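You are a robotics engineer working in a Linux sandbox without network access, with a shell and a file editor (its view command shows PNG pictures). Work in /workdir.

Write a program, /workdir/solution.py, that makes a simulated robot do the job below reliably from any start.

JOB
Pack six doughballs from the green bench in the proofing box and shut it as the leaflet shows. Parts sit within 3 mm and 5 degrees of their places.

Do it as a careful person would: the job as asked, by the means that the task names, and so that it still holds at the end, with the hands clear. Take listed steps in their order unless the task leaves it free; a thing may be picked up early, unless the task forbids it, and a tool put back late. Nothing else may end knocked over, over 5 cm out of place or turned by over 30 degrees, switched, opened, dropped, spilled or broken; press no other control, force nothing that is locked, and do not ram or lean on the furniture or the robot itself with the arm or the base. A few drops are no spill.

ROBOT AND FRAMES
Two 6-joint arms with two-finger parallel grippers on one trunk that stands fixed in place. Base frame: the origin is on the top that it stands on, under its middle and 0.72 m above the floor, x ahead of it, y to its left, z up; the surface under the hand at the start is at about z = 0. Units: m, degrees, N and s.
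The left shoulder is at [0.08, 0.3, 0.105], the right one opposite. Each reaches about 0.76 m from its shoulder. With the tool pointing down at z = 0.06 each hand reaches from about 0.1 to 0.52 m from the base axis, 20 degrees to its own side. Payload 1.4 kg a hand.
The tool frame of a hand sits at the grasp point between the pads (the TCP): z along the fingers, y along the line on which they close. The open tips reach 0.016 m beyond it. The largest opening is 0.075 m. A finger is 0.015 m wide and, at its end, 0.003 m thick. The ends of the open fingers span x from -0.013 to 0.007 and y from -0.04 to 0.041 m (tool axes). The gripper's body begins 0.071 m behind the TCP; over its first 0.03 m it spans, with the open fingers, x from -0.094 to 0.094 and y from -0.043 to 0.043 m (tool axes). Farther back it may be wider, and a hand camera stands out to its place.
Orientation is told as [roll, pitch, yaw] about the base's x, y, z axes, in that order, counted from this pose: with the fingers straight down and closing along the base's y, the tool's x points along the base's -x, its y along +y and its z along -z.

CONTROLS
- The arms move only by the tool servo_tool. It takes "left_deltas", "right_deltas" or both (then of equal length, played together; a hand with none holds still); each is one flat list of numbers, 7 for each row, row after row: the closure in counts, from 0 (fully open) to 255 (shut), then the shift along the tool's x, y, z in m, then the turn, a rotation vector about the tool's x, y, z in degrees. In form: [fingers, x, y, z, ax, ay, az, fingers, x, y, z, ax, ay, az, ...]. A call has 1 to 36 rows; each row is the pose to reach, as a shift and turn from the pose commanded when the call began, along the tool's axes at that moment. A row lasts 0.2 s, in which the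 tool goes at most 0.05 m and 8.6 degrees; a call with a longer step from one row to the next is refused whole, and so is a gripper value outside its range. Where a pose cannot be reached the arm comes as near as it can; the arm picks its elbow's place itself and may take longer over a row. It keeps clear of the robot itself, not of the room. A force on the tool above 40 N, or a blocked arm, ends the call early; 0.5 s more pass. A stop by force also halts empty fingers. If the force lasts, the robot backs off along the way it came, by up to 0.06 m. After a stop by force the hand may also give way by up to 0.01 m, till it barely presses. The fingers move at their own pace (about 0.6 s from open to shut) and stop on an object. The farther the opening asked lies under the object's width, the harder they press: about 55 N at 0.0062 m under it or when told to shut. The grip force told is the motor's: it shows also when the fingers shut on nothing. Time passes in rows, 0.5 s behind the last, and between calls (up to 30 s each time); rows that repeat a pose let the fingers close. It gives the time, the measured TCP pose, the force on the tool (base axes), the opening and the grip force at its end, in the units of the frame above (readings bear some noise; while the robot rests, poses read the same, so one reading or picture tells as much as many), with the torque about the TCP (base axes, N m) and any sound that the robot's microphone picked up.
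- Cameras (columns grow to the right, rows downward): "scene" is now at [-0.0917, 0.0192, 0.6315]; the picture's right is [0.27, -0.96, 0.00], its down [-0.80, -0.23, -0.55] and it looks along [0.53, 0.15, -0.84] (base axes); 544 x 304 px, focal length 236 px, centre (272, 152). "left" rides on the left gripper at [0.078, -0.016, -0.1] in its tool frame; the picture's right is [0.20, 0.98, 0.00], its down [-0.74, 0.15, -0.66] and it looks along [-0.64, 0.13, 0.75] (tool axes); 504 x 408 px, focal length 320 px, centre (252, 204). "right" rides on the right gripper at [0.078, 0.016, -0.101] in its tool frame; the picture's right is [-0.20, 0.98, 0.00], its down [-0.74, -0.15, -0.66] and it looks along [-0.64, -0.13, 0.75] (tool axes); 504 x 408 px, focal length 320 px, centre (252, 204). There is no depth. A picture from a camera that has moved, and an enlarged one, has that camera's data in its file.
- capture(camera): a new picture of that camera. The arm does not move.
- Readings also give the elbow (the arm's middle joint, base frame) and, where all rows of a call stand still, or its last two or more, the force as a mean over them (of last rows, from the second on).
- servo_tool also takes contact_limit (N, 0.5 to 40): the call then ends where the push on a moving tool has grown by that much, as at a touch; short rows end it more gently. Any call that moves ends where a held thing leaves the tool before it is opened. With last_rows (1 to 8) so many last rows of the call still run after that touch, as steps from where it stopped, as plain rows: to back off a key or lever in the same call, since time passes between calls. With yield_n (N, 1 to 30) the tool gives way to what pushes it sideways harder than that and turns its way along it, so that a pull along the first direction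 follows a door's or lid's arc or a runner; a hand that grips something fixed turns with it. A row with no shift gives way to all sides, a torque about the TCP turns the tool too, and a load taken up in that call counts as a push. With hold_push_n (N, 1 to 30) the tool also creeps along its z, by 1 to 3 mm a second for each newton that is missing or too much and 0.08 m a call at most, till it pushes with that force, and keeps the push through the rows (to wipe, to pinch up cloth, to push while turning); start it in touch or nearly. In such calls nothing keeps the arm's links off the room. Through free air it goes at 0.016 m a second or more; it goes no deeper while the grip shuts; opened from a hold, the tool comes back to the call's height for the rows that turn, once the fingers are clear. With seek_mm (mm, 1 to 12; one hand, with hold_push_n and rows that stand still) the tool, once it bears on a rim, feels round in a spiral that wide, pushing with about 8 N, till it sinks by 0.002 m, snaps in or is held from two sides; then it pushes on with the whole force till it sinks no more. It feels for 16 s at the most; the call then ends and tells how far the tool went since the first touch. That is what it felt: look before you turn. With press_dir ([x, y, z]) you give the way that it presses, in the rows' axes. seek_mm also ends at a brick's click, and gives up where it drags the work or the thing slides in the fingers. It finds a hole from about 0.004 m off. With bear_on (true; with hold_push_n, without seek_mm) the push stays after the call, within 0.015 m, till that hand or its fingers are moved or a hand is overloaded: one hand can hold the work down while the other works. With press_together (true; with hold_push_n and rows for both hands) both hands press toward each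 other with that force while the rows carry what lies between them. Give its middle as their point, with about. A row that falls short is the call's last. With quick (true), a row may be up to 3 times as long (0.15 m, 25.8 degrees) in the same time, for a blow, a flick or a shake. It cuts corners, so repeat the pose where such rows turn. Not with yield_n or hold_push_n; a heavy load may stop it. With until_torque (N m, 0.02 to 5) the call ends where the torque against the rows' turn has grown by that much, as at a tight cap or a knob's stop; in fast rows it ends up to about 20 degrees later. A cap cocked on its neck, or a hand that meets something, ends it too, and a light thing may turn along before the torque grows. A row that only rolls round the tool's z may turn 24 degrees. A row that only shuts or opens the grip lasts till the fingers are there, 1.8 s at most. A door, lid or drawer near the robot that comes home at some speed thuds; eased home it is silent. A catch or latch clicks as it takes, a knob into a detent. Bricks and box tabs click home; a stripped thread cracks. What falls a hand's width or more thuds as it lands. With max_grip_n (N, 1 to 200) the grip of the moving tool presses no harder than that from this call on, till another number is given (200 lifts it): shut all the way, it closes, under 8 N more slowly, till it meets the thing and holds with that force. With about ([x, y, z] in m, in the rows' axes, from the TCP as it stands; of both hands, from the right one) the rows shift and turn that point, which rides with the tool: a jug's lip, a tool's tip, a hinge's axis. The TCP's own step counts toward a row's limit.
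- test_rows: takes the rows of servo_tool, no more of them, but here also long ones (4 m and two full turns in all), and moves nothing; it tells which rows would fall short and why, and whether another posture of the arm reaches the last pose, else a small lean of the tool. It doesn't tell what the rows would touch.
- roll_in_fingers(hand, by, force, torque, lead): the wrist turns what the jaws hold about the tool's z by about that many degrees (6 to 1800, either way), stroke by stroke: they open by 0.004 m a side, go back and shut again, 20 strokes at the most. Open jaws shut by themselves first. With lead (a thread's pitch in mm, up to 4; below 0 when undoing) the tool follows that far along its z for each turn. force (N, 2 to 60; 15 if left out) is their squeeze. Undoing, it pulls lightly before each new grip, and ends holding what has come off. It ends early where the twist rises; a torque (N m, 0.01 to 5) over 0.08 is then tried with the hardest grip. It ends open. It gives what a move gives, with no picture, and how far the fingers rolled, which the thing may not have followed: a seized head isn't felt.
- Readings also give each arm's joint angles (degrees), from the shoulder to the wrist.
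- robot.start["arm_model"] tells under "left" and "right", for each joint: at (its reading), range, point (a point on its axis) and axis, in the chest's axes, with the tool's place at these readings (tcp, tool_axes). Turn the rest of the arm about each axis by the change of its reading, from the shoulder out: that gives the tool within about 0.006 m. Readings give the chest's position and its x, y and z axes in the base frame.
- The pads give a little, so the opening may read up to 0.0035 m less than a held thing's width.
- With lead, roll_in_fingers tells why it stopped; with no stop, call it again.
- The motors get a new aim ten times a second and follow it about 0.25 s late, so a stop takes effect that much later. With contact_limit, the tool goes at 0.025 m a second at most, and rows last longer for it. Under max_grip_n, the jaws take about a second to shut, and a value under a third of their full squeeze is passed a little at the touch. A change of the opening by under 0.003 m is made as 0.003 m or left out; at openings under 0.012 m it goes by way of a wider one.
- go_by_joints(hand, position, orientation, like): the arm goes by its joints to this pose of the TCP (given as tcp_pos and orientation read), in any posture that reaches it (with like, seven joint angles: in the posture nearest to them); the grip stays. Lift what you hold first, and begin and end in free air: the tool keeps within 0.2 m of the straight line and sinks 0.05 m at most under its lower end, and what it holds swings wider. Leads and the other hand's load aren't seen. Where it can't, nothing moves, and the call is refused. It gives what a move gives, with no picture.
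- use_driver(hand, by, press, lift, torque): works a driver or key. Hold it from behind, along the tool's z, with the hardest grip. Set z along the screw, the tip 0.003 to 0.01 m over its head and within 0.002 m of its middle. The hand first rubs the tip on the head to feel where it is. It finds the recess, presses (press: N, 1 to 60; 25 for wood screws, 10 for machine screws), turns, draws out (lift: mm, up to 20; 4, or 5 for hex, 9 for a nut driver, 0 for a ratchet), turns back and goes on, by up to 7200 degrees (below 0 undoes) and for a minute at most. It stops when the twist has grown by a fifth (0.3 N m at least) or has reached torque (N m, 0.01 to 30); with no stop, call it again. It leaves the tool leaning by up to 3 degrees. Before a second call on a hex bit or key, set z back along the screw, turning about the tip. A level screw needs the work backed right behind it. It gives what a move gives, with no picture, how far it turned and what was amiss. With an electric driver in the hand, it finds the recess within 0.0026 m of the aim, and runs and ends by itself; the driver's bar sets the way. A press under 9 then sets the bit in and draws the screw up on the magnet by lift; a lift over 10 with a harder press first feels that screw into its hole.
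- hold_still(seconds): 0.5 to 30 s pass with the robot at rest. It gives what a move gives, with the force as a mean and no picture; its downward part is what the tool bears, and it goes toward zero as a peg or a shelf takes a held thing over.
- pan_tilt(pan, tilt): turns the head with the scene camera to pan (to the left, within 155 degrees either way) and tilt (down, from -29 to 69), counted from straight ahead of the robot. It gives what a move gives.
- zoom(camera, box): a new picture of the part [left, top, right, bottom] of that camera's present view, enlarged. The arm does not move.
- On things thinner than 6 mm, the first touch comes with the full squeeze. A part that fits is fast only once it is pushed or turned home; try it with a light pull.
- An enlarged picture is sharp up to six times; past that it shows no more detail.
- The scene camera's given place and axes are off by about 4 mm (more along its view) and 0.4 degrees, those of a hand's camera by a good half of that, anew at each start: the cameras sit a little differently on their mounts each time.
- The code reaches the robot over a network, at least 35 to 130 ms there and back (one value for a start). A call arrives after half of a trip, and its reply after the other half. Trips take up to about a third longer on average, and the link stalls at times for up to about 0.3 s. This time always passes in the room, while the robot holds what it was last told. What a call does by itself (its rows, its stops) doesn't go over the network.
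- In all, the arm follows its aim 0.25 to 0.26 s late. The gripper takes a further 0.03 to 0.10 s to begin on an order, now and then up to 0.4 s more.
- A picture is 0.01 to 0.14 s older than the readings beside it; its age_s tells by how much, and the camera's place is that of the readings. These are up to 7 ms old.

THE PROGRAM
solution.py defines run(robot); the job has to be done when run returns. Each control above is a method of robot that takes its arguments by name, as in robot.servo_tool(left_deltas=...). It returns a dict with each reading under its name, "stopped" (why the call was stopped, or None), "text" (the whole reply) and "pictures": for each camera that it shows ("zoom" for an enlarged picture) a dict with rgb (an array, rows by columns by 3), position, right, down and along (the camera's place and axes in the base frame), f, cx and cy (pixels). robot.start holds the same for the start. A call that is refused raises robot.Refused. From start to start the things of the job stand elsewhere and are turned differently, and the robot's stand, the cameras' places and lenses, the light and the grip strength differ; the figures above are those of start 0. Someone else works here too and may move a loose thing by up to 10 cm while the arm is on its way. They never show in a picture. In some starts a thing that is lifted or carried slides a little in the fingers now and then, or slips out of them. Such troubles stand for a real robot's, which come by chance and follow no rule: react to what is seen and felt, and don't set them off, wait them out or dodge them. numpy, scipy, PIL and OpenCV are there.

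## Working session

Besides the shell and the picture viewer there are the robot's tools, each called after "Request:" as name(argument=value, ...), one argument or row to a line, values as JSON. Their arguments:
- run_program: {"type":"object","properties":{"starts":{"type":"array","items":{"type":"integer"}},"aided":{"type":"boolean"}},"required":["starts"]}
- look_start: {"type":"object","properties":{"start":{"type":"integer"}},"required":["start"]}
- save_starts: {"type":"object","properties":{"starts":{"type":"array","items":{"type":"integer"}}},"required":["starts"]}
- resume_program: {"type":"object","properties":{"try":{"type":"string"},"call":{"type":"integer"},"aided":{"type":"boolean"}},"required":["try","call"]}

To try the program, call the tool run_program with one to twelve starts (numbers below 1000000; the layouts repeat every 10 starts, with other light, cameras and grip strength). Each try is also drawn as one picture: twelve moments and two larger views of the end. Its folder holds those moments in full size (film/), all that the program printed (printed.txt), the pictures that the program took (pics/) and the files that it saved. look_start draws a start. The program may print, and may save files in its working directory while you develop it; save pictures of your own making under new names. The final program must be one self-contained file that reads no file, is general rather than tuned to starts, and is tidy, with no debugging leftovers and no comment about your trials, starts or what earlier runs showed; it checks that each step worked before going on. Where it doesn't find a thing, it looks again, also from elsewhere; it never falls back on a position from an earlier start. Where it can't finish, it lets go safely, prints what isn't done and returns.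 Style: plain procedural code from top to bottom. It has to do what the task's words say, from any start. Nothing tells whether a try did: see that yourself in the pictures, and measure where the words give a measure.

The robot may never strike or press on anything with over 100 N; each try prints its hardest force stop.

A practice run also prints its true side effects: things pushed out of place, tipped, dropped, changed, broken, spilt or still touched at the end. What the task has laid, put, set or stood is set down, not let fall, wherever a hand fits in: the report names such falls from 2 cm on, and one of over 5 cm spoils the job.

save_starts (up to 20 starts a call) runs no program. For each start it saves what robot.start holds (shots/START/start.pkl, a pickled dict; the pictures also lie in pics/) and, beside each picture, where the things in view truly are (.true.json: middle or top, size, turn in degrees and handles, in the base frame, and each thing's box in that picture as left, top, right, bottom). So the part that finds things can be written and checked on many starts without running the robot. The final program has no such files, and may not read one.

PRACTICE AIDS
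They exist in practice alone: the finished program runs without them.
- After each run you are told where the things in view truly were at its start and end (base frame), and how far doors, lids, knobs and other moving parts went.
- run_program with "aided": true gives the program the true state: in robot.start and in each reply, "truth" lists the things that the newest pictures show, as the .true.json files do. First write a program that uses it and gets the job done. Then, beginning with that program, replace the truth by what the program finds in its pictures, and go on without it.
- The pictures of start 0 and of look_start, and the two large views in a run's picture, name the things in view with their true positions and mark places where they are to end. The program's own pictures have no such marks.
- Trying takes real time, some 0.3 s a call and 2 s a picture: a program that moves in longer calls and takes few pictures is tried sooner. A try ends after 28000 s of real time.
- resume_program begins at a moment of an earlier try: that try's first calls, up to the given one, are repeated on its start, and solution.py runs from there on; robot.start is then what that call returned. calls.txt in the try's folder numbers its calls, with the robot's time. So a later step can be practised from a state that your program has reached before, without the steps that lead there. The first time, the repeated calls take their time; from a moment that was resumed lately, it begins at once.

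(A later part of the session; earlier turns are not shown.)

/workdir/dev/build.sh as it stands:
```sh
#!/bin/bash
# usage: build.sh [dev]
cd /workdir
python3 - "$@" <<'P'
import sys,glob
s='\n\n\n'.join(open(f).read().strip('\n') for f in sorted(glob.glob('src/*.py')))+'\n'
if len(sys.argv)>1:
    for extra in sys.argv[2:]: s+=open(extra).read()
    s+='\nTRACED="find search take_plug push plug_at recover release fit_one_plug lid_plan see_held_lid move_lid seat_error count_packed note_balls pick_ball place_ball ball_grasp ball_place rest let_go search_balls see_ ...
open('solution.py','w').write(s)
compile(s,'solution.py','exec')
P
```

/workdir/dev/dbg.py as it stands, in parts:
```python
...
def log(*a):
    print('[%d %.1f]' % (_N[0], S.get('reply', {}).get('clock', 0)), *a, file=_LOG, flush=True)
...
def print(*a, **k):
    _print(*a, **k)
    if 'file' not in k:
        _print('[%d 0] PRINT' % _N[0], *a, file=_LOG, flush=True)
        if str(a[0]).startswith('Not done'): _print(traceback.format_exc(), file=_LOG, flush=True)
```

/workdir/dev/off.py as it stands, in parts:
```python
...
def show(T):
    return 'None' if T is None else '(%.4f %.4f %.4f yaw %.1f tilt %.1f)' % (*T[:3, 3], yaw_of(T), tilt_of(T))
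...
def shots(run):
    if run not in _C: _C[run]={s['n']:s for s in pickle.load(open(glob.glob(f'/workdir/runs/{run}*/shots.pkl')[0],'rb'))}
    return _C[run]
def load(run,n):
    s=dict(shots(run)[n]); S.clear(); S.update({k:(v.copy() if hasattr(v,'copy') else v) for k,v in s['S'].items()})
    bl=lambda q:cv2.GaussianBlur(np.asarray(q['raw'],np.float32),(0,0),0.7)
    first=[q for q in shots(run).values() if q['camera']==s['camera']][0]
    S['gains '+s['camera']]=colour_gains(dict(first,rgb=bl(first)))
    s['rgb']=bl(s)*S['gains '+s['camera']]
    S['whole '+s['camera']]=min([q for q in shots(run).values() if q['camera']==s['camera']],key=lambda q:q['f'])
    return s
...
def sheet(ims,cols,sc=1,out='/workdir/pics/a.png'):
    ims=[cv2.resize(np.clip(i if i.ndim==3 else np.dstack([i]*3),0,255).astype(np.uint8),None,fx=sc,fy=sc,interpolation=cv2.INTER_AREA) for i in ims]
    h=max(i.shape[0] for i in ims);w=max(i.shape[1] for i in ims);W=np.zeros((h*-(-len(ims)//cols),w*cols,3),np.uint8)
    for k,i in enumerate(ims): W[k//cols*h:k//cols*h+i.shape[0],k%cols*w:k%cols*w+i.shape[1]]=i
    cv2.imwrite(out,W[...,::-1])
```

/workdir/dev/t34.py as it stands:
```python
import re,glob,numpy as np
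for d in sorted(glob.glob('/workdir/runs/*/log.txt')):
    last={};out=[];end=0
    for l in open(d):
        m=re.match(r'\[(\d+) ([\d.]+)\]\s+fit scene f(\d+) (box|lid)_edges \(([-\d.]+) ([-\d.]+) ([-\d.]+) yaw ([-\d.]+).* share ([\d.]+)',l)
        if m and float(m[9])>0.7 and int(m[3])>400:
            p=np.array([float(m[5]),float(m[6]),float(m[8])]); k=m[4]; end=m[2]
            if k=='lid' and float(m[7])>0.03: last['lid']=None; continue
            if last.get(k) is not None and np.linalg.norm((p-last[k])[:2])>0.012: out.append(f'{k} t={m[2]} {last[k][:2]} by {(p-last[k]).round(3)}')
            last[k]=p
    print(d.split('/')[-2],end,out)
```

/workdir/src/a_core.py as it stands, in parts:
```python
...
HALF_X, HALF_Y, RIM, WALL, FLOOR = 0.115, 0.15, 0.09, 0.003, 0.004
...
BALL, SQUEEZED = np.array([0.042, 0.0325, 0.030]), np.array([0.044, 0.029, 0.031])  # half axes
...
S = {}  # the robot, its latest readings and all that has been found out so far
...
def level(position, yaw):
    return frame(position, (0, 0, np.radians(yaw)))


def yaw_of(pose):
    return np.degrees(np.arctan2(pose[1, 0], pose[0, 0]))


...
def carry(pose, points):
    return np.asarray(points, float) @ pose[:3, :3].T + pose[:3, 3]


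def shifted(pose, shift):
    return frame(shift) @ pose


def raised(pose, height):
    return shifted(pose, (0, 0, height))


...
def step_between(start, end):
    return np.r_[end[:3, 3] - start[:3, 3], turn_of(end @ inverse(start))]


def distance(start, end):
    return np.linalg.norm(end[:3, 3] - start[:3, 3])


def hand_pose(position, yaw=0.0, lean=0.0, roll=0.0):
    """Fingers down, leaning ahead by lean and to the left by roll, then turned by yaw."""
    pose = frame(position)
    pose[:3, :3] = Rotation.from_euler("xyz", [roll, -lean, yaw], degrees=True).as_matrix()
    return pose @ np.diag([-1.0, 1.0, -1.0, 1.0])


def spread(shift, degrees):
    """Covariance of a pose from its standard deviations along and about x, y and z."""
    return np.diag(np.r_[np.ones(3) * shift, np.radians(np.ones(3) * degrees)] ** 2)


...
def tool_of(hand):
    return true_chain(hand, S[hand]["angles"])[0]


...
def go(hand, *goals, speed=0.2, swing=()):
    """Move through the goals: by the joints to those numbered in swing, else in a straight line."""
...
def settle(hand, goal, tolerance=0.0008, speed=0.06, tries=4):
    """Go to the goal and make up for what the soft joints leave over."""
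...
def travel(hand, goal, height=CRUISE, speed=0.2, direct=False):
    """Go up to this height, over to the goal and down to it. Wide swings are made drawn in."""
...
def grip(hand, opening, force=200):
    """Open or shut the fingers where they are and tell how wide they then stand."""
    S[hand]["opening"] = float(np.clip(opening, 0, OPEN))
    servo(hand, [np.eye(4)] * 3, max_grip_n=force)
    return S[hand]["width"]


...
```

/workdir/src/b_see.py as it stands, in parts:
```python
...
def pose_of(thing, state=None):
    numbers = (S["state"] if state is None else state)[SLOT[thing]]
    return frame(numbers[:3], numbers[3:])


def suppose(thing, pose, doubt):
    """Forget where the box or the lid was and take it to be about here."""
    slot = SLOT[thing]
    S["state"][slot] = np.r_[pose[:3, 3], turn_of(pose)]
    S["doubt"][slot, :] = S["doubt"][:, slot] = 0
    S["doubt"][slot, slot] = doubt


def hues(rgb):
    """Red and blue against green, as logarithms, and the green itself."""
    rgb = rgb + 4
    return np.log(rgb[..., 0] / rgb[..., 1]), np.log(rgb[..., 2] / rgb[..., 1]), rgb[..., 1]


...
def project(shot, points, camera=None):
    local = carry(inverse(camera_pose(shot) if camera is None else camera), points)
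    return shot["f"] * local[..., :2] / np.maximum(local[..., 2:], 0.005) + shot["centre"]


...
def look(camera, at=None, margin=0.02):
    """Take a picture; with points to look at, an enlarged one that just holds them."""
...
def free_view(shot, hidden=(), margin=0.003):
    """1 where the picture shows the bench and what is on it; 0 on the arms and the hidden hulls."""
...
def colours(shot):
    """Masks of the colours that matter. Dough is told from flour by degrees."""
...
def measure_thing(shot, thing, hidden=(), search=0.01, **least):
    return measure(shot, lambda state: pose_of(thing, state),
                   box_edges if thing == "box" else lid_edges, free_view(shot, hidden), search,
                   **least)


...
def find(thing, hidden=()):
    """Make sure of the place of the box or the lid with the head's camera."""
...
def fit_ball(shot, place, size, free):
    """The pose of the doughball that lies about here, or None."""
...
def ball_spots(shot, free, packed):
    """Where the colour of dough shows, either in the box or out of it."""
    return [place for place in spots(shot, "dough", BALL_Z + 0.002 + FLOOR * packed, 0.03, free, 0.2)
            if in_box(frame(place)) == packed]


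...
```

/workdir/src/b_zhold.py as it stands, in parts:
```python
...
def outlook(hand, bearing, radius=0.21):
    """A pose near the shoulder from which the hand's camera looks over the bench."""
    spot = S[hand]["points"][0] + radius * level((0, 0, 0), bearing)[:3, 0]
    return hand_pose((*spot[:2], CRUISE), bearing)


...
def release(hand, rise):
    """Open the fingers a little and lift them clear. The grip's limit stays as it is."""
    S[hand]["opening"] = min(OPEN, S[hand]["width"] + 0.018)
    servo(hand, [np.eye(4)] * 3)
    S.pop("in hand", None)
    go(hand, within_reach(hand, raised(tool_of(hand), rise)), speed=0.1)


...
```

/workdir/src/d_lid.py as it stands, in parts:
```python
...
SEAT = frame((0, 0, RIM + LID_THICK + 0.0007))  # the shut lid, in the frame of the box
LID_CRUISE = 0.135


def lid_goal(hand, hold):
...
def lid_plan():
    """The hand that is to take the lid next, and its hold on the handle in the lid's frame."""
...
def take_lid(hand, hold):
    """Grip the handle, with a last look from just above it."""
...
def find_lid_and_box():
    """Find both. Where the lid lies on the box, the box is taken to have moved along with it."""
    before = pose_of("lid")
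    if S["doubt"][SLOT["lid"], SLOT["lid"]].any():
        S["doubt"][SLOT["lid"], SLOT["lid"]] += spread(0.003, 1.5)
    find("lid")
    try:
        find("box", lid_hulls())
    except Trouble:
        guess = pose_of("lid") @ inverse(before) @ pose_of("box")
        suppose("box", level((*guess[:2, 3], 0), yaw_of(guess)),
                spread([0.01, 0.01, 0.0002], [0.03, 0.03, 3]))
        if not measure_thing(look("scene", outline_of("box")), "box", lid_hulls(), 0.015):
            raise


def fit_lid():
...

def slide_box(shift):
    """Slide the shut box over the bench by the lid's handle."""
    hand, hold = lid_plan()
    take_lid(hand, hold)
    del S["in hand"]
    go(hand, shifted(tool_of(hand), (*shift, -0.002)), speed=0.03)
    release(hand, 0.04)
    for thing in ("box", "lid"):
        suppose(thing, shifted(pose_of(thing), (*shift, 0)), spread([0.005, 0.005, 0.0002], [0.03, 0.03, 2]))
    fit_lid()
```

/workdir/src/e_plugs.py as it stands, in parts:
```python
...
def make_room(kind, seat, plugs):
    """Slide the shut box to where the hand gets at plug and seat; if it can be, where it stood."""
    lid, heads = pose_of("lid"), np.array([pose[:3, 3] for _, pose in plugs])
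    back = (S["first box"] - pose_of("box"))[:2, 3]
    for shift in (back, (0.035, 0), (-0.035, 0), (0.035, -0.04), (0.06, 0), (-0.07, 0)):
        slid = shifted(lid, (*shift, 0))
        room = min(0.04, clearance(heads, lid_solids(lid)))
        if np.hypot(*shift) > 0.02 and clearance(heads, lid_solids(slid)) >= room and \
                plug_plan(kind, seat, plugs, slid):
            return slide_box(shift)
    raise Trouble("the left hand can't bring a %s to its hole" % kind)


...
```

Request:
run_program(
  starts=[1052,26,1004,1117,1062],
)

```text
start 1052: the program ran to its end; ended at 190 s after 231 calls; force stops 0; side effects: none; picture: runs/039_start1052/film.png
truly, at the start (base frame, m): doughball middle [0.209, 0.512, 0.028]; proofing box top [0.387, 0.156, 0.004], turned -90.0 degrees; doughball middle [0.307, 0.624, 0.028]; doughball middle [0.307, 0.51, 0.027]; doughball middle [0.307, 0.398, 0.028]; doughball middle [0.209, 0.624, 0.028]; proofing box middle [0.387, 0.156, 0.045], turned -90.0 degrees; proofing box lid middle [0.377, -0.205, 0.019], turned -77.0 degrees; vent bung middle [0.167, 0.099, 0.029], turned -174.0 degrees; locking peg middle [0.153, 0.228, 0.027], turned -174.0 degrees; locking peg middle [0.16, 0.163, 0.027], turned -174.0 degrees; proofing leaflet middle [0.522, 0.538, 0.133], turned -91.0 degrees; red towel middle [0.299, -0.548, 0.022], its own corners [[0.256, -0.653, 0.026], [0.387, -0.613, 0.003], [0.309, -0.586, 0.06], [0.2, -0.44, 0.003]], 19% lying open; peg block middle [0.16, 0.163, 0.013], turned -174.0 degrees
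truly, at the end (base frame, m): doughball middle [0.209, 0.512, 0.028]; doughball middle [0.307, 0.51, 0.027]; doughball middle [0.307, 0.398, 0.028]; doughball middle [0.209, 0.399, 0.028]; proofing box middle [0.361, 0.163, 0.045], turned -87.0 degrees; proofing box lid middle [0.362, 0.163, 0.101], turned -87.0 degrees; vent bung middle [0.366, 0.078, 0.102], turned -98.0 degrees; locking peg middle [0.229, 0.157, 0.095], turned 133.0 degrees; locking peg middle [0.494, 0.17, 0.095], turned 163.0 degrees; red towel middle [0.299, -0.548, 0.022], its own corners [[0.256, -0.653, 0.026], [0.387, -0.613, 0.003], [0.309, -0.586, 0.06], [0.2, -0.44, 0.003]], 19% lying open; peg block middle [0.16, 0.165, 0.013], turned -174.0 degrees; proofing leaflet middle [0.522, 0.538, 0.133], turned -91.0 degrees; fire grate middle [0.243, 0.852, 0.018], turned 0.0 degrees
dev shift (-0.063, 0.012)
box now (0.3393 0.1684 -0.0000 yaw 4.1 tilt 0.0)
Done: six doughballs are in the box; lid, pegs and bung are home.

start 26: the program ran to its end; ended at 184 s after 213 calls; force stops 0; side effects: none; picture: runs/039_start26/film.png
truly, at the start (base frame, m): proofing box top [0.395, 0.167, 0.004], turned -91.0 degrees; doughball middle [0.307, 0.624, 0.028]; doughball middle [0.209, 0.624, 0.028]; doughball middle [0.307, 0.398, 0.028]; doughball middle [0.209, 0.512, 0.028]; proofing box middle [0.395, 0.167, 0.045], turned -91.0 degrees; proofing box lid middle [0.342, -0.166, 0.019], turned -88.0 degrees; vent bung middle [0.14, 0.088, 0.029], turned 161.0 degrees; locking peg middle [0.182, 0.21, 0.027], turned 161.0 degrees; locking peg middle [0.161, 0.149, 0.027], turned 161.0 degrees; red towel middle [0.299, -0.548, 0.022], its own corners [[0.256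, -0.653, 0.026], [0.387, -0.613, 0.003], [0.309, -0.586, 0.06], [0.2, -0.44, 0.003]], 19% lying open; peg block middle [0.161, 0.149, 0.013], turned 161.0 degrees; proofing leaflet middle [0.574, 0.543, 0.133], turned -90.0 degrees; filler stopper middle [0.475, -0.535, -0.158], turned 180.0 degrees; basil pot middle [0.575, -0.54, -0.122], turned -90.0 degrees
truly, at the end (base frame, m): doughball middle [0.307, 0.51, 0.027]; doughball middle [0.209, 0.399, 0.028]; doughball middle [0.307, 0.398, 0.028]; doughball middle [0.209, 0.512, 0.028]; proofing box middle [0.36, 0.179, 0.045], turned -88.0 degrees; proofing box lid middle [0.36, 0.179, 0.101], turned -88.0 degrees; vent bung middle [0.363, 0.094, 0.102], turned -162.0 degrees; locking peg middle [0.227, 0.174, 0.095], turned 128.0 degrees; locking peg middle [0.493, 0.184, 0.095], turned 152.0 degrees; red towel middle [0.299, -0.548, 0.022], its own corners [[0.256, -0.653, 0.026], [0.387, -0.613, 0.003], [0.309, -0.586, 0.06], [0.2, -0.44, 0.003]], 19% lying open; peg block middle [0.162, 0.147, 0.013], turned 161.0 degrees; proofing leaflet middle [0.574, 0.543, 0.133], turned -90.0 degrees; fire grate middle [0.243, 0.852, 0.018], turned 0.0 degrees
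dev shift (-0.063, 0.012)
box now (0.3611 0.1802 -0.0000 yaw 2.4 tilt 0.0)
Done: six doughballs are in the box; lid, pegs and bung are home.

start 1004: the program ran to its end; ended at 163 s after 180 calls; force stops 0; side effects: none; picture: runs/039_start1004/film.png
truly, at the start (base frame, m): doughball middle [0.307, 0.398, 0.028]; proofing box top [0.397, 0.151, 0.004], turned -90.0 degrees; doughball middle [0.307, 0.624, 0.028]; doughball middle [0.209, 0.399, 0.028]; doughball middle [0.209, 0.512, 0.028]; doughball middle [0.209, 0.624, 0.028]; proofing box middle [0.397, 0.151, 0.045], turned -90.0 degrees; proofing box lid middle [0.336, -0.215, 0.019], turned -79.0 degrees; vent bung middle [0.175, 0.061, 0.029], turned -160.0 degrees; locking peg middle [0.132, 0.184, 0.027], turned -160.0 degrees; locking peg middle [0.154, 0.123, 0.027], turned -160.0 degrees; proofing leaflet middle [0.532, 0.54, 0.133], turned -91.0 degrees; red towel middle [0.299, -0.548, 0.022], its own corners [[0.256, -0.653, 0.026], [0.387, -0.613, 0.003], [0.309, -0.586, 0.06], [0.2, -0.44, 0.003]], 19% lying open; peg block middle [0.154, 0.123, 0.013], turned -160.0 degrees; basil pot middle [0.575, -0.54, -0.122], turned -90.0 degrees
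truly, at the end (base frame, m): doughball middle [0.307, 0.398, 0.028]; doughball middle [0.307, 0.624, 0.028]; doughball middle [0.307, 0.51, 0.027]; doughball middle [0.209, 0.399, 0.028]; doughball middle [0.209, 0.512, 0.028]; proofing box middle [0.353, 0.165, 0.045], turned -86.0 degrees; proofing box lid middle [0.353, 0.164, 0.101], turned -86.0 degrees; vent bung middle [0.358, 0.08, 0.102], turned -123.0 degrees; locking peg middle [0.221, 0.157, 0.095], turned 154.0 degrees; locking peg middle [0.486, 0.174, 0.095], turned -165.0 degrees; red towel middle [0.299, -0.548, 0.022], its own corners [[0.256, -0.653, 0.026], [0.387, -0.613, 0.003], [0.309, -0.586, 0.06], [0.2, -0.44, 0.003]], 19% lying open; proofing leaflet middle [0.532, 0.54, 0.133], turned -91.0 degrees; peg block middle [0.155, 0.122, 0.013], turned -161.0 degrees; fire grate middle [0.243, 0.852, 0.018], turned 0.0 degrees
dev shift (-0.063, 0.012)
box now (0.3552 0.1651 -0.0000 yaw 3.6 tilt 0.0)
Done: six doughballs are in the box; lid, pegs and bung are home.

start 1117: the program ran to its end; ended at 181 s after 191 calls; force stops 0; side effects: none; picture: runs/039_start1117/film.png
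truly, at the start (base frame, m): doughball middle [0.307, 0.51, 0.027]; proofing box top [0.428, 0.163, 0.004], turned -91.0 degrees; doughball middle [0.209, 0.512, 0.028]; doughball middle [0.307, 0.624, 0.028]; doughball middle [0.307, 0.398, 0.028]; doughball middle [0.209, 0.624, 0.028]; proofing box middle [0.428, 0.163, 0.045], turned -91.0 degrees; proofing box lid middle [0.348, -0.217, 0.019], turned -95.0 degrees; vent bung middle [0.163, 0.093, 0.029], turned 150.0 degrees; locking peg middle [0.229, 0.206, 0.027], turned 150.0 degrees; locking peg middle [0.196, 0.149, 0.027], turned 150.0 degrees; peg block middle [0.196, 0.149, 0.013], turned 150.0 degrees; proofing leaflet middle [0.564, 0.54, 0.133], turned -90.0 degrees; red towel middle [0.299, -0.548, 0.022], its own corners [[0.256, -0.653, 0.026], [0.387, -0.613, 0.003], [0.309, -0.586, 0.06], [0.2, -0.44, 0.003]], 19% lying open; filler stopper middle [0.475, -0.535, -0.158], turned 180.0 degrees; basil pot middle [0.575, -0.54, -0.122], turned -90.0 degrees
truly, at the end (base frame, m): doughball middle [0.307, 0.51, 0.027]; doughball middle [0.209, 0.399, 0.028]; doughball middle [0.209, 0.512, 0.028]; doughball middle [0.307, 0.398, 0.028]; proofing box middle [0.431, 0.098, 0.045], turned -94.0 degrees; proofing box lid middle [0.431, 0.098, 0.101], turned -94.0 degrees; vent bung middle [0.425, 0.013, 0.102], turned 173.0 degrees; locking peg middle [0.298, 0.107, 0.095], turned 120.0 degrees; locking peg middle [0.563, 0.089, 0.095], turned 154.0 degrees; red towel middle [0.299, -0.548, 0.022], its own corners [[0.256, -0.653, 0.026], [0.387, -0.613, 0.003], [0.309, -0.586, 0.06], [0.2, -0.44, 0.003]], 19% lying open; peg block middle [0.196, 0.148, 0.013], turned 149.0 degrees; proofing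 leaflet middle [0.588, 0.539, 0.133], turned -84.0 degrees; fire grate middle [0.243, 0.852, 0.018], turned 0.0 degrees
dev shift (np.float64(0.08244838289547562), -0.005)
box now (0.4298 0.0998 -0.0001 yaw -4.0 tilt 0.0)
trying again, as the right hand was stopped: stopped in row 5 (right hand): the held thing left the tool; the commanded pose is now the measured one
Done: six doughballs are in the box; lid, pegs and bung are home.

start 1062: the program ran to its end; ended at 196 s after 206 calls; force stops 0; side effects: none; picture: runs/039_start1062/film.png
truly, at the start (base frame, m): doughball middle [0.209, 0.512, 0.028]; proofing box top [0.387, 0.156, 0.004], turned -90.0 degrees; doughball middle [0.307, 0.624, 0.028]; doughball middle [0.307, 0.398, 0.028]; doughball middle [0.209, 0.624, 0.028]; proofing box middle [0.387, 0.156, 0.045], turned -90.0 degrees; proofing box lid middle [0.377, -0.205, 0.019], turned -77.0 degrees; vent bung middle [0.167, 0.099, 0.029], turned -174.0 degrees; locking peg middle [0.153, 0.228, 0.027], turned -174.0 degrees; locking peg middle [0.16, 0.163, 0.027], turned -174.0 degrees; proofing leaflet middle [0.522, 0.538, 0.133], turned -91.0 degrees; red towel middle [0.299, -0.548, 0.022], its own corners [[0.256, -0.653, 0.026], [0.387, -0.613, 0.003], [0.309, -0.586, 0.06], [0.2, -0.44, 0.003]], 19% lying open; peg block middle [0.16, 0.163, 0.013], turned -174.0 degrees
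truly, at the end (base frame, m): doughball middle [0.209, 0.512, 0.028]; doughball middle [0.307, 0.624, 0.028]; doughball middle [0.307, 0.51, 0.027]; doughball middle [0.307, 0.398, 0.028]; doughball middle [0.209, 0.399, 0.028]; proofing box middle [0.347, 0.167, 0.045], turned -86.0 degrees; proofing box lid middle [0.348, 0.167, 0.101], turned -86.0 degrees; vent bung middle [0.354, 0.082, 0.102], turned -98.0 degrees; locking peg middle [0.214, 0.157, 0.095], turned 142.0 degrees; locking peg middle [0.48, 0.177, 0.095], turned 165.0 degrees; red towel middle [0.299, -0.548, 0.022], its own corners [[0.256, -0.653, 0.026], [0.387, -0.613, 0.003], [0.309, -0.586, 0.06], [0.2, -0.44, 0.003]], 19% lying open; peg block middle [0.161, 0.165, 0.013], turned -175.0 degrees; proofing leaflet middle [0.522, 0.538, 0.133], turned -91.0 degrees; fire grate middle [0.243, 0.852, 0.018], turned 0.0 degrees
dev shift (-0.063, 0.012)
box now (0.3447 0.1642 -0.0000 yaw 4.3 tilt 0.0)
Done: six doughballs are in the box; lid, pegs and bung are home.
```

```bash
cd /workdir; grep -c "make_room" runs/039*/log.txt; n=$(grep -n "> make_room" runs/039_start1052/log.txt | head -1 | cut -d: -f1); sed -n "$((n)),$((n+60))p" runs/039_start1052/log.txt | grep -v " test \|> find\|< find" | cut -c1-170; python3 dev/t34.py | grep 039
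```

```text
runs/039_start1004/log.txt:0
runs/039_start1052/log.txt:2
runs/039_start1062/log.txt:0
runs/039_start1117/log.txt:0
runs/039_start26/log.txt:0
[129 100.7] > make_room peg [-0.133  0.     0.   ]
[129 100.7] > plug_plan peg [-0.133  0.     0.   ] (0.3810 0.1554 0.0943 yaw 4.1 tilt 0.1)
[137 100.7] < plug_plan [(0.1521 0.2283 0.0257 yaw 0.0 tilt 0.2), (-0.0020 0.0000 0.0205 yaw 180.0 tilt 180.0), 2.179468630291751, -39.25448741203574] (cpu 0.1)
[137 100.7] > slide_box [ 0.0408 -0.0137]
[137 100.7] > lid_plan
[137 100.7] < lid_plan [left, (0.0000 0.0000 0.0205 yaw 180.0 tilt 170.0)] (cpu 0.0)
[137 100.7] > take_lid left (0.0000 0.0000 0.0205 yaw 180.0 tilt 170.0)
[138 100.7]   servo_tool left 12  [0.3441, 0.1693, 0.1828] [-1.8, -9.8, 3.4] F [-2.4, 1.5, -2.2] w 0.0554 0.1  
[139 106.2]    fit scene f681 lid_edges (0.3402 0.1691 0.0942 yaw 4.1 tilt 0.1) n 313 share 1.00 step [-0.   0.  -0.1  0.   0.  -0. ] sd [0.2 0.1 0.3 0.1 0.1 0.1]
[140 106.2]    fit left f320 lid_edges (0.3397 0.1687 0.0948 yaw 4.1 tilt 0.0) n 180 share 0.85 step [-0.5 -0.4  0.6  0.1  0.  -0. ] sd [0.2 0.1 0.2 0.1 0.1 0.1]
[141 106.2]   servo_tool left 1  [0.3419, 0.1685, 0.1581] [-0.9, -9.4, 3.4] F [2.2, -1.1, 1.5] w 0.0554 0.1  
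[142 107.2]    fit scene f681 lid_edges (0.3400 0.1689 0.0943 yaw 4.1 tilt 0.1) n 298 share 1.00 step [ 0.1  0.  -0.1  0.   0.   0. ] sd [0.2 0.1 0.3 0.1 0.1 0.1]
[143 107.2]    fit left f320 lid_edges (0.3402 0.1684 0.0945 yaw 4.1 tilt 0.1) n 155 share 0.82 step [ 0.2 -0.5  0.1  0.  -0.1 -0. ] sd [0.2 0.1 0.2 0.1 0.1 0.1]
[144 107.2]   servo_tool left 2  [0.3435, 0.168, 0.1393] [-1.1, -9.6, 3.6] F [3.3, -1.7, 0.7] w 0.0554 0.0  
[145 108.4]   servo_tool left 3  [0.3418, 0.1682, 0.1143] [-1.1, -9.6, 3.6] F [2.4, -0.5, 0.9] w 0.0554 0.1  
[146 109.6]   servo_tool left 3 {'max_grip_n': 200} [0.3427, 0.1677, 0.1144] [-1.2, -9.8, 3.6] F [-2.0, 0.5, 0.4] w 0.0176 57.8  {'left_mean force': [-1.08, 0.57, 0.35], 
[146 111.2] < take_lid None (cpu 0.2)
[147 111.2]   servo_tool left 9  [0.3637, 0.1617, 0.1152] [0.2, -5.5, 2.8] F [-9.7, 5.0, 1.4] w 0.0178 58.4  
[147 113.6] > release left 0.04
[148 113.6]   servo_tool left 3  [0.3809, 0.1546, 0.1142] [-1.3, -9.7, 3.2] F [-0.1, 0.6, 1.1] w 0.0358 0.0  {'left_mean force': [-1.68, 0.82, 0.68], 'right_mean force': 
[149 115.0]   servo_tool left 3  [0.3846, 0.1539, 0.1526] [-1.6, -10.3, 3.3] F [-2.1, 1.6, -1.1] w 0.0358 0.0  
[149 116.2] < release None (cpu 0.0)
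[150 116.2]   servo_tool left 14  [0.2103, 0.4502, 0.1469] [-0.7, -0.1, 44.9] F [-0.6, -0.3, 1.5] w 0.0358 0.1  
[151 119.7]    fit scene f716 lid_edges (0.3764 0.1633 0.0937 yaw 3.0 tilt 0.6) n 179 share 0.41 step [-4.4  8.2 -0.7  0.2  0.6 -1.1] sd [0.9 0.1 0.6 0.2 0.2 0.1]
[152 119.7] > search lid
[152 119.7]    fit scene f216 lid_edges (0.4465 0.1621 0.0133 yaw 2.9 tilt 0.2) n 148 share 0.34 step [-3.5  2.1  0.3 -0.  -0.2  2.9] sd [1.5 0.5 1.2 0.3 0.3 0.3]
[152 119.7]    fit scene f216 lid_edges (0.4082 0.1252 0.0139 yaw -87.1 tilt 0.4) n 153 share 0.35 step [-1.8  0.2  0.9 -0.  -0.4  0.9] sd [1.1 0.5 1.1 0.3 0.2 0.3]
[152 119.7]    fit scene f216 lid_edges (0.4072 0.2066 0.0133 yaw 2.9 tilt 0.1) n 150 share 0.34 step [ 2.2 -3.4  0.3  0.  -0.1 -1.1] sd [1.  0.9 1.2 0.3 0.3 0.3]
[152 119.7]    fit scene f216 lid_edges (0.3576 0.1618 0.0968 yaw 2.8 tilt 0.3) n 427 share 0.97 step [ 2.6  1.8 -2.2 -0.2 -0.2 -1.2] sd [0.9 0.4 1.1 0.3 0.2 0.1]
[152 119.7] < search True (cpu 0.3)
[153 119.7]    fit scene f685 lid_edges (0.3594 0.1624 0.0947 yaw 2.9 tilt 0.1) n 413 share 0.94 step [ 1.9  0.6 -2.2  0.1  0.2  0.1] sd [0.3 0.1 0.4 0.1 0.1 0. ]
[154 119.7]    fit scene f651 box_edges (0.3791 0.1544 -0.0001 yaw 4.4 tilt 0.0) n 9 share 0.04 step [-1.2 -0.1 -0.  -0.  -0.   0.4] sd [1.2 5.3 0.7 0.1 0.1 1.7]
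[155 119.7] > search box
[155 119.7] < search False (cpu 0.1)
[156 119.7]    fit scene f651 box_edges (0.3791 0.1544 -0.0001 yaw 4.3 tilt 0.0) n 9 share 0.04 step [-1.1 -0.1 -0.  -0.   0.   0.2] sd [1.2 5.3 0.7 0.1 0.1 1.8]
[157 119.7]   pan_tilt left 0 {'pan': -18, 'tilt': 55} [0.2103, 0.4501, 0.1461] [-0.7, 0.0, 44.9] F [-0.1, -0.4, 0.7] w 0.0358 0.0  
[158 122.2] > search box
[158 122.2] < search False (cpu 0.1)
[159 122.2]    fit scene f535 box_edges (0.3784 0.1548 -0.0001 yaw 4.3 tilt 0.0) n 8 share 0.04 step [-1.9  0.3 -0.  -0.   0.   0.2] sd [1.2 3.3 0.7 0.1 0.1 1.6]
[160 122.2]   pan_tilt left 0 {'pan': 42, 'tilt': 55} [0.2103, 0.4501, 0.146] [-0.7, 0.0, 44.9] F [0.3, -0.2, 0.3] w 0.0358 0.0  
[161 124.4] > search box
[161 124.4] < search False (cpu 0.1)
[162 124.4]    fit scene f531 box_edges (0.3805 0.1546 -0.0000 yaw 4.5 tilt 0.0) n 12 share 0.05 step [ 0.2  0.1  0.  -0.  -0.   0.5] sd [1.3 2.9 0.8 0.1 0.1 1.2]
[163 124.4]   pan_tilt left 0 {'pan': 12, 'tilt': 55} [0.2103, 0.45, 0.146] [-0.7, 0.0, 44.9] F [0.5, -0.1, -0.1] w 0.0358 0.0  
[165 126.1]    fit scene f633 box_edges (0.3584 0.1611 -0.0002 yaw 2.7 tilt 0.0) n 85 share 0.79 step [-0.4 -0.6 -0.2 -0.  -0.  -0.2] sd [0.4 0.5 0.7 0.1 0.1 0.2]
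[165 126.1] > seat_error
[165 126.1] < seat_error 0.002222476136552352 (cpu 0.0)
[165 126.1] < slide_box None (cpu 1.2)
[165 126.1] < make_room None (cpu 1.4)
[166 126.1]   servo_tool left 3  [0.2127, 0.4513, 0.1451] [-1.6, -0.1, 44.1] F [-1.1, -1.3, 0.3] w 0.0358 0.1  
[167 127.5]    fit scene f689 lid_edges (0.3596 0.1623 0.0948 yaw 2.9 tilt 0.1) n 412 share 0.94 step [ 0.3 -0.  -0.2 -0.   0.  -0. ] sd [0.2 0.1 0.3 0.1 0.1 0. ]
039_start1004 163.3 ['box t=18.5 [0.3986 0.1508] by [-0.043  0.014  3.6  ]']
039_start1052 189.7 ['box t=19.0 [0.3815 0.1555] by [-0.042  0.013  3.7  ]', 'box t=126.1 [0.3398 0.1683] by [ 0.019 -0.007 -1.4  ]']
039_start1062 196.2 ['box t=18.4 [0.3848 0.1537] by [-0.04   0.011  3.9  ]']
039_start1117 181.0 ['box t=19.4 [0.4271 0.1647] by [ 0.003 -0.065 -2.9  ]']
039_start26 183.8 ['box t=17.3 [0.3963 0.1689] by [-0.035  0.011  3.2  ]']
```

View /workdir/runs/039_start1117/film.png

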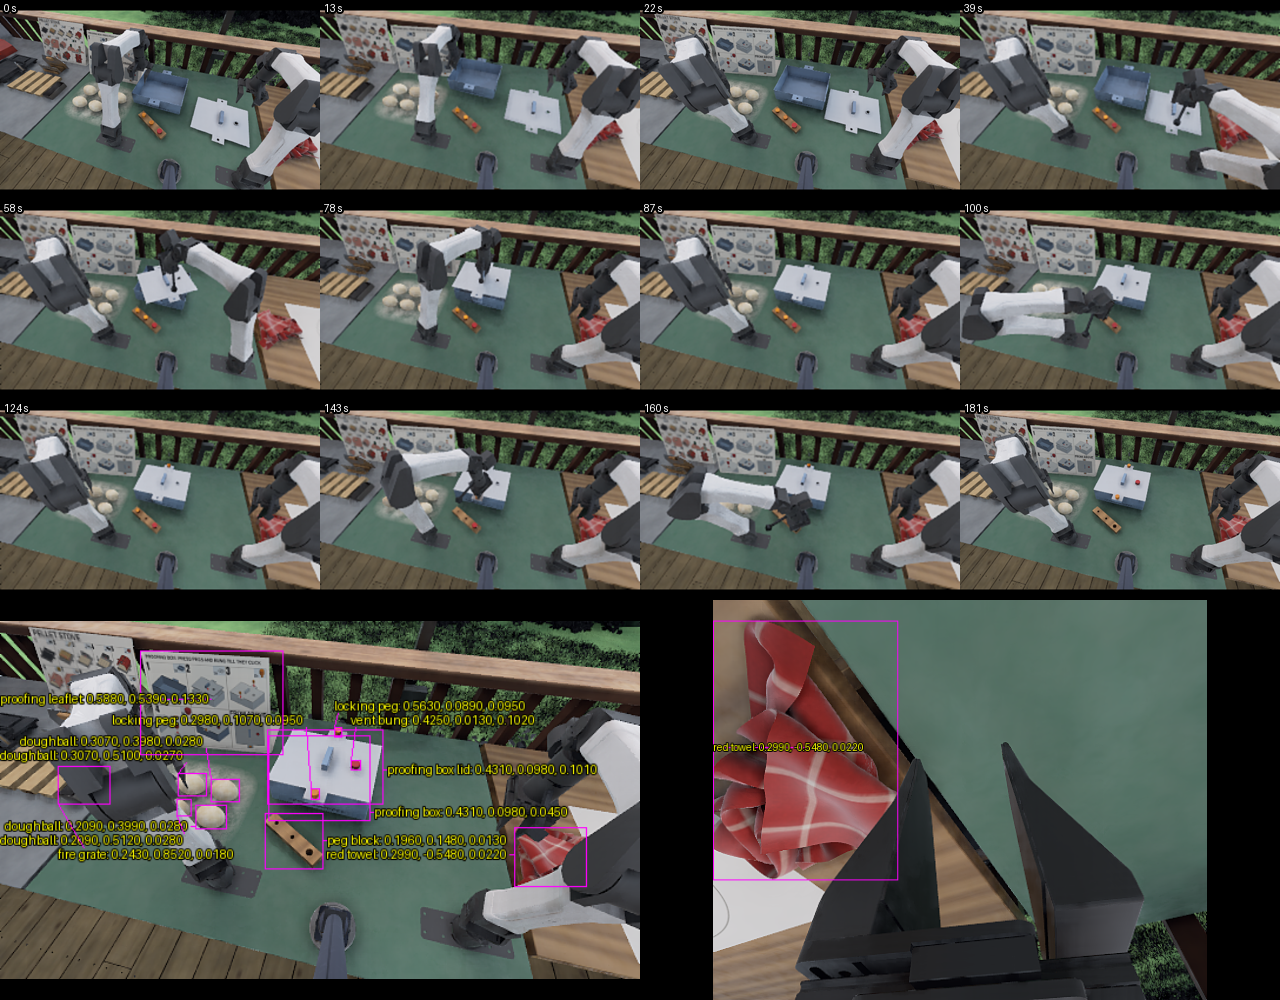

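```bash
cd /workdir; python3 - <<'E'
s=open('src/d_lid.py').read()
s=s[:s.index('def slide_box')]+'''def slide_box(shift):
    """Slide the shut box over the bench by the lid's handle."""
    hand, hold = lid_plan()
    take_lid(hand, hold)
    del S["in hand"]
    goal, asked = shifted(tool_of(hand), shift), np.zeros(3)
    for _ in range(3):
        step = step_between(tool_of(hand), goal)[:3]
        go(hand, shifted(tool_of(hand), step), speed=0.03)
        asked += step
    moved = shift - step_between(tool_of(hand), goal)[:3]
    go(hand, shifted(tool_of(hand), moved - asked), speed=0.03)  # takes the strain off the arm
    release(hand, 0.04)
    for thing in ("box", "lid"):
        suppose(thing, shifted(pose_of(thing), moved * (1, 1, 0)), ON_BENCH)
    fit_lid()
'''
s=s.replace('''        suppose("box", level((*guess[:2, 3], 0), yaw_of(guess)),
                spread([0.01, 0.01, 0.0002], [0.03, 0.03, 3]))
''','''        suppose("box", level((*guess[:2, 3], 0), yaw_of(guess)), ON_BENCH)
''')
s=s.replace('''LID_CRUISE = 0.135
''','''LID_CRUISE = 0.135
ON_BENCH = spread([0.01, 0.01, 0.0002], [0.03, 0.03, 3])  # the doubt about a thing that has slid
''')
open('src/d_lid.py','w').write(s)
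s=open('src/e_plugs.py').read()
s=s.replace("return slide_box(shift)","return slide_box(np.r_[shift, 0])")
open('src/e_plugs.py','w').write(s)
E
cat > dev/x5.py <<'E'

# dev: first pull the empty box somewhere else by its wall, as someone else might
_survey_box = survey_box
def survey_box():
    _survey_box()
    box = pose_of('box')
    shift = SHIFT(box)
    S['left']['opening'] = 0.03
    at = lambda: hand_pose(carry(pose_of('box'), (-0.08, -HALF_Y + 0.0015, RIM - 0.005) if shift[0] > 0 else (0, HALF_Y - 0.0015, RIM - 0.005)), yaw_of(box), 20 if shift[0] > 0 else 10)
    travel('left', raised(at(), 0.05)); find('box'); measure_thing(look('left'), 'box', search=0.015)
    if distance(box, pose_of('box')) < 0.02:
        print('dev shift', shift)
        settle('left', at(), 0.002); grip('left', 0)
        start = tool_of('left'); goal = shifted(start, (*shift, 0.001)); asked = 0
        for _ in range(3):
            step = step_between(tool_of('left'), goal)[:3]; asked = asked + step
            go('left', shifted(tool_of('left'), step), speed=0.04)
        go('left', shifted(tool_of('left'), step_between(start, tool_of('left'))[:3] - asked), speed=0.04)
        release('left', 0.05)
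    travel('left', outlook('left', 45))
    find('box'); print('box now', show(pose_of('box')))
def SHIFT(box):
    return (-0.063, 0.008) if box[0, 3] < 0.404 else (0.515 - box[0, 3], -0.005)
E
dev/build.sh dev dev/x5.py
```

```text
(no output)
```

Request:
run_program(
  starts=[1062,1006,1077,1119],
)

```text
start 1062: the program ran to its end; ended at 177 s after 194 calls; force stops 0; side effects: none; picture: runs/040_start1062/film.png
truly, at the start (base frame, m): doughball middle [0.209, 0.512, 0.028]; proofing box top [0.387, 0.156, 0.004], turned -90.0 degrees; doughball middle [0.307, 0.624, 0.028]; doughball middle [0.307, 0.398, 0.028]; doughball middle [0.209, 0.624, 0.028]; proofing box middle [0.387, 0.156, 0.045], turned -90.0 degrees; proofing box lid middle [0.377, -0.205, 0.019], turned -77.0 degrees; vent bung middle [0.167, 0.099, 0.029], turned -174.0 degrees; locking peg middle [0.153, 0.228, 0.027], turned -174.0 degrees; locking peg middle [0.16, 0.163, 0.027], turned -174.0 degrees; proofing leaflet middle [0.522, 0.538, 0.133], turned -91.0 degrees; red towel middle [0.299, -0.548, 0.022], its own corners [[0.256, -0.653, 0.026], [0.387, -0.613, 0.003], [0.309, -0.586, 0.06], [0.2, -0.44, 0.003]], 19% lying open; peg block middle [0.16, 0.163, 0.013], turned -174.0 degrees
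truly, at the end (base frame, m): doughball middle [0.209, 0.512, 0.028]; proofing box top [0.336, 0.168, 0.004], turned -88.0 degrees; doughball middle [0.307, 0.624, 0.028]; doughball middle [0.307, 0.51, 0.027]; doughball middle [0.307, 0.398, 0.028]; doughball middle [0.209, 0.399, 0.028]; doughball middle [0.209, 0.624, 0.028]; proofing box middle [0.336, 0.168, 0.045], turned -88.0 degrees; proofing box lid middle [0.377, -0.205, 0.019], turned -77.0 degrees; vent bung middle [0.167, 0.099, 0.029], turned -174.0 degrees; locking peg middle [0.153, 0.228, 0.027], turned -174.0 degrees; locking peg middle [0.16, 0.163, 0.027], turned -174.0 degrees; red towel middle [0.299, -0.548, 0.022], its own corners [[0.256, -0.653, 0.026], [0.387, -0.613, 0.003], [0.309, -0.586, 0.06], [0.2, -0.44, 0.003]], 19% lying open; peg block middle [0.16, 0.163, 0.013], turned -174.0 degrees; proofing leaflet middle [0.522, 0.538, 0.133], turned -91.0 degrees; fire grate middle [0.243, 0.852, 0.018], turned 0.0 degrees
dev shift (-0.063, 0.008)
box now (0.3346 0.1653 0.0000 yaw 2.5 tilt 0.0)
trying again, as a doughball is not where it was
trying again, as a doughball is not where it was
trying again, as a doughball is not where it was
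trying again, as a doughball is not where it was
trying again, as a doughball is not where it was
trying again, as a doughball is not where it was
trying again, as a doughball is not where it was
trying again, as a doughball is not where it was
trying again, as a doughball is not where it was
trying again, as a doughball is not where it was
trying again, as a doughball is not where it was
trying again, as a doughball is not where it was
trying again, as a doughball is not where it was
trying again, as a doughball is not where it was
trying again, as a doughball is not where it was
trying again, as a doughball is not where it was
trying again, as a doughball is not where it was
trying again, as a doughball is not where it was
Not done: packing the doughballs, shutting the lid, fitting the pegs, fitting the bung (only 0 doughballs show in the box).

start 1006: the program ran to its end; ended at 353 s after 292 calls; force stops 0; side effects: none; picture: runs/040_start1006/film.png
truly, at the start (base frame, m): proofing box top [0.395, 0.167, 0.004], turned -91.0 degrees; doughball middle [0.307, 0.624, 0.028]; doughball middle [0.209, 0.399, 0.028]; doughball middle [0.209, 0.624, 0.028]; doughball middle [0.307, 0.398, 0.028]; doughball middle [0.209, 0.512, 0.028]; proofing box middle [0.395, 0.167, 0.045], turned -91.0 degrees; proofing box lid middle [0.342, -0.166, 0.019], turned -88.0 degrees; vent bung middle [0.14, 0.088, 0.029], turned 161.0 degrees; locking peg middle [0.182, 0.21, 0.027], turned 161.0 degrees; locking peg middle [0.161, 0.149, 0.027], turned 161.0 degrees; red towel middle [0.299, -0.548, 0.022], its own corners [[0.256, -0.653, 0.026], [0.387, -0.613, 0.003], [0.309, -0.586, 0.06], [0.2, -0.44, 0.003]], 19% lying open; peg block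 middle [0.161, 0.149, 0.013], turned 161.0 degrees; proofing leaflet middle [0.574, 0.543, 0.133], turned -90.0 degrees; filler stopper middle [0.475, -0.535, -0.158], turned 180.0 degrees; basil pot middle [0.575, -0.54, -0.122], turned -90.0 degrees
truly, at the end (base frame, m): doughball middle [0.402, 0.1, 0.032]; proofing box middle [0.346, 0.178, 0.045], turned -89.0 degrees; proofing box lid middle [0.347, 0.178, 0.101], turned -89.0 degrees; vent bung middle [0.348, 0.093, 0.102], turned -165.0 degrees; locking peg middle [0.213, 0.176, 0.095], turned 117.0 degrees; locking peg middle [0.479, 0.18, 0.095], turned 143.0 degrees; red towel middle [0.299, -0.548, 0.022], its own corners [[0.256, -0.653, 0.026], [0.387, -0.613, 0.003], [0.309, -0.586, 0.06], [0.2, -0.44, 0.003]], 19% lying open; peg block middle [0.161, 0.15, 0.013], turned 161.0 degrees; proofing leaflet middle [0.574, 0.543, 0.133], turned -90.0 degrees; fire grate middle [0.243, 0.852, 0.018], turned 0.0 degrees
dev shift (-0.063, 0.008)
box now (0.3460 0.1788 0.0000 yaw 1.0 tilt 0.0)
Done: six doughballs are in the box; lid, pegs and bung are home.

start 1077: the program ran to its end; ended at 336 s after 258 calls; force stops 0; side effects: none; picture: runs/040_start1077/film.png
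truly, at the start (base frame, m): doughball middle [0.307, 0.51, 0.027]; proofing box top [0.428, 0.163, 0.004], turned -91.0 degrees; doughball middle [0.209, 0.512, 0.028]; doughball middle [0.307, 0.624, 0.028]; doughball middle [0.307, 0.398, 0.028]; doughball middle [0.209, 0.624, 0.028]; proofing box middle [0.428, 0.163, 0.045], turned -91.0 degrees; proofing box lid middle [0.348, -0.217, 0.019], turned -95.0 degrees; vent bung middle [0.163, 0.093, 0.029], turned 150.0 degrees; locking peg middle [0.229, 0.206, 0.027], turned 150.0 degrees; locking peg middle [0.196, 0.149, 0.027], turned 150.0 degrees; peg block middle [0.196, 0.149, 0.013], turned 150.0 degrees; proofing leaflet middle [0.564, 0.54, 0.133], turned -90.0 degrees; red towel middle [0.299, -0.548, 0.022], its own corners [[0.256, -0.653, 0.026], [0.387, -0.613, 0.003], [0.309, -0.586, 0.06], [0.2, -0.44, 0.003]], 19% lying open; basil pot middle [0.575, -0.54, -0.122], turned -90.0 degrees
truly, at the end (base frame, m): doughball middle [0.56, 0.246, 0.032]; doughball middle [0.454, 0.24, 0.032]; proofing box middle [0.507, 0.162, 0.045], turned -88.0 degrees; proofing box lid middle [0.468, 0.095, 0.109], turned -53.0 degrees; vent bung middle [0.163, 0.093, 0.029], turned 150.0 degrees; locking peg middle [0.229, 0.206, 0.027], turned 150.0 degrees; locking peg middle [0.196, 0.149, 0.027], turned 150.0 degrees; red towel middle [0.299, -0.548, 0.022], its own corners [[0.256, -0.653, 0.026], [0.387, -0.613, 0.003], [0.309, -0.586, 0.06], [0.2, -0.44, 0.003]], 19% lying open; peg block middle [0.196, 0.149, 0.013], turned 150.0 degrees; proofing leaflet middle [0.564, 0.54, 0.133], turned -90.0 degrees
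dev shift (np.float64(0.08634342174282461), -0.005)
box now (0.5076 0.1637 -0.0001 yaw 2.2 tilt 0.0)
trying again, as the left hand does not get to where it should
trying again, as neither hand can bring the lid to the box
trying again, as neither hand can bring the lid to the box
trying again, as neither hand can bring the lid to the box
trying again, as neither hand can bring the lid to the box
trying again, as neither hand can bring the lid to the box
Not done: shutting the lid, fitting the pegs, fitting the bung (the lid is not shut).

start 1119: the program ran to its end; ended at 476 s after 308 calls; force stops 0; side effects: none; picture: runs/040_start1119/film.png
truly, at the start (base frame, m): proofing box top [0.415, 0.159, 0.004], turned -87.0 degrees; doughball middle [0.307, 0.624, 0.028]; doughball middle [0.209, 0.399, 0.028]; doughball middle [0.307, 0.398, 0.028]; doughball middle [0.209, 0.624, 0.028]; doughball middle [0.209, 0.512, 0.028]; proofing box middle [0.415, 0.159, 0.045], turned -87.0 degrees; proofing box lid middle [0.425, -0.214, 0.019], turned -78.0 degrees; vent bung middle [0.182, 0.123, 0.029], turned 171.0 degrees; locking peg middle [0.202, 0.252, 0.027], turned 171.0 degrees; locking peg middle [0.192, 0.187, 0.027], turned 171.0 degrees; peg block middle [0.192, 0.187, 0.013], turned 171.0 degrees; red towel middle [0.299, -0.548, 0.022], its own corners [[0.256, -0.653, 0.026], [0.387, -0.613, 0.003], [0.309, -0.586, 0.06], [0.2, -0.44, 0.003]], 19% lying open; proofing leaflet middle [0.564, 0.54, 0.133], turned -90.0 degrees; filler stopper middle [0.475, -0.535, -0.158], turned 180.0 degrees; basil pot middle [0.575, -0.54, -0.122], turned -90.0 degrees
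truly, at the end (base frame, m): doughball middle [0.563, 0.166, 0.032]; doughball middle [0.547, 0.238, 0.032]; doughball middle [0.467, 0.073, 0.032]; doughball middle [0.453, 0.152, 0.032]; doughball middle [0.442, 0.232, 0.032]; doughball middle [0.212, 0.626, 0.027]; proofing box middle [0.501, 0.158, 0.045], turned -83.0 degrees; proofing box lid middle [0.425, -0.214, 0.019], turned -78.0 degrees; vent bung middle [0.182, 0.123, 0.029], turned 171.0 degrees; locking peg middle [0.202, 0.252, 0.027], turned 171.0 degrees; locking peg middle [0.192, 0.187, 0.027], turned 171.0 degrees; peg block middle [0.192, 0.187, 0.013], turned 171.0 degrees; red towel middle [0.299, -0.548, 0.022], its own corners [[0.256, -0.653, 0.026], [0.387, -0.613, 0.003], [0.309, -0.586, 0.06], [0.2, -0.44, 0.003]], 19% lying open; proofing leaflet middle [0.564, 0.54, 0.133], turned -90.0 degrees; filler stopper middle [0.475, -0.535, -0.158], turned 180.0 degrees; basil pot middle [0.575, -0.54, -0.122], turned -90.0 degrees
dev shift (np.float64(0.09985681578482614), -0.005)
box now (0.5013 0.1586 -0.0000 yaw 6.9 tilt 0.0)
trying again, as a doughball lies where the hand can't take it
trying again, as a doughball lies where the hand can't take it
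trying again, as a doughball lies where the hand can't take it
trying again, as the hand finds no room in the box
trying again, as the hand finds no room in the box
trying again, as the hand finds no room in the box
trying again, as the hand finds no room in the box
trying again, as the hand finds no room in the box
trying again, as the hand finds no room in the box
trying again, as the hand finds no room in the box
trying again, as the hand finds no room in the box
trying again, as the hand finds no room in the box
trying again, as the hand finds no room in the box
Not done: packing the doughballs, shutting the lid, fitting the pegs, fitting the bung (only 5 doughballs show in the box).
```

```bash
cd /workdir; cat > dev/t38.py <<'E'
exec(open('/workdir/dev/off.py').read())
run='040_start1062'
ns=[n for n,s in shots(run).items() if s['camera']=='left']; print(ns)
ims=[]
for n in (ns[0],ns[4],ns[6]):
    s=load(run,n); print(np.log(S['gains left']))
    ims+=[s['raw'],s['rgb'],255*colours(s)['dough']]
    r,b,l=hues(s['rgb']); free=free_view(s)
    for p in ball_spots(s,free,False):
        u,v=project(s,[p])[0].astype(int); 
        if 0<=u<r.shape[1] and 0<=v<r.shape[0]: print(n,p.round(3),r[v,u].round(2),b[v,u].round(2),l[v,u].round(),show(fit_ball(s,p,BALL,free)))
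    for p in [(.307,.398,.04),(.307,.51,.04),(.209,.511,.04)]:
        u,v=project(s,[p])[0].astype(int)
        if 0<=u<r.shape[1] and 0<=v<r.shape[0]: print('true',p,r[v,u].round(2),b[v,u].round(2),l[v,u].round())
sheet(ims,3,0.8)
E
python3 dev/t38.py
```

```text
[2, 6, 9, 12, 27, 34, 36, 41, 43, 48, 50, 55, 62, 64, 69, 71, 76, 78, 83, 90, 92, 97, 99, 104, 106, 111, 118, 120, 125, 127, 132, 134, 139, 146, 148, 153, 155, 160, 162, 167, 174, 176, 181, 183, 188, 190]
[-0.2394  0.      0.0191]
[-0.2426  0.      0.0177]
true (0.307, 0.398, 0.04) -0.07 -0.1 208.0
true (0.307, 0.51, 0.04) -0.08 -0.12 211.0
true (0.209, 0.511, 0.04) -0.08 -0.09 220.0
[-0.2426  0.      0.0177]
true (0.307, 0.398, 0.04) -0.07 -0.12 178.0
true (0.307, 0.51, 0.04) -0.05 -0.13 185.0
true (0.209, 0.511, 0.04) -0.08 -0.12 195.0
```

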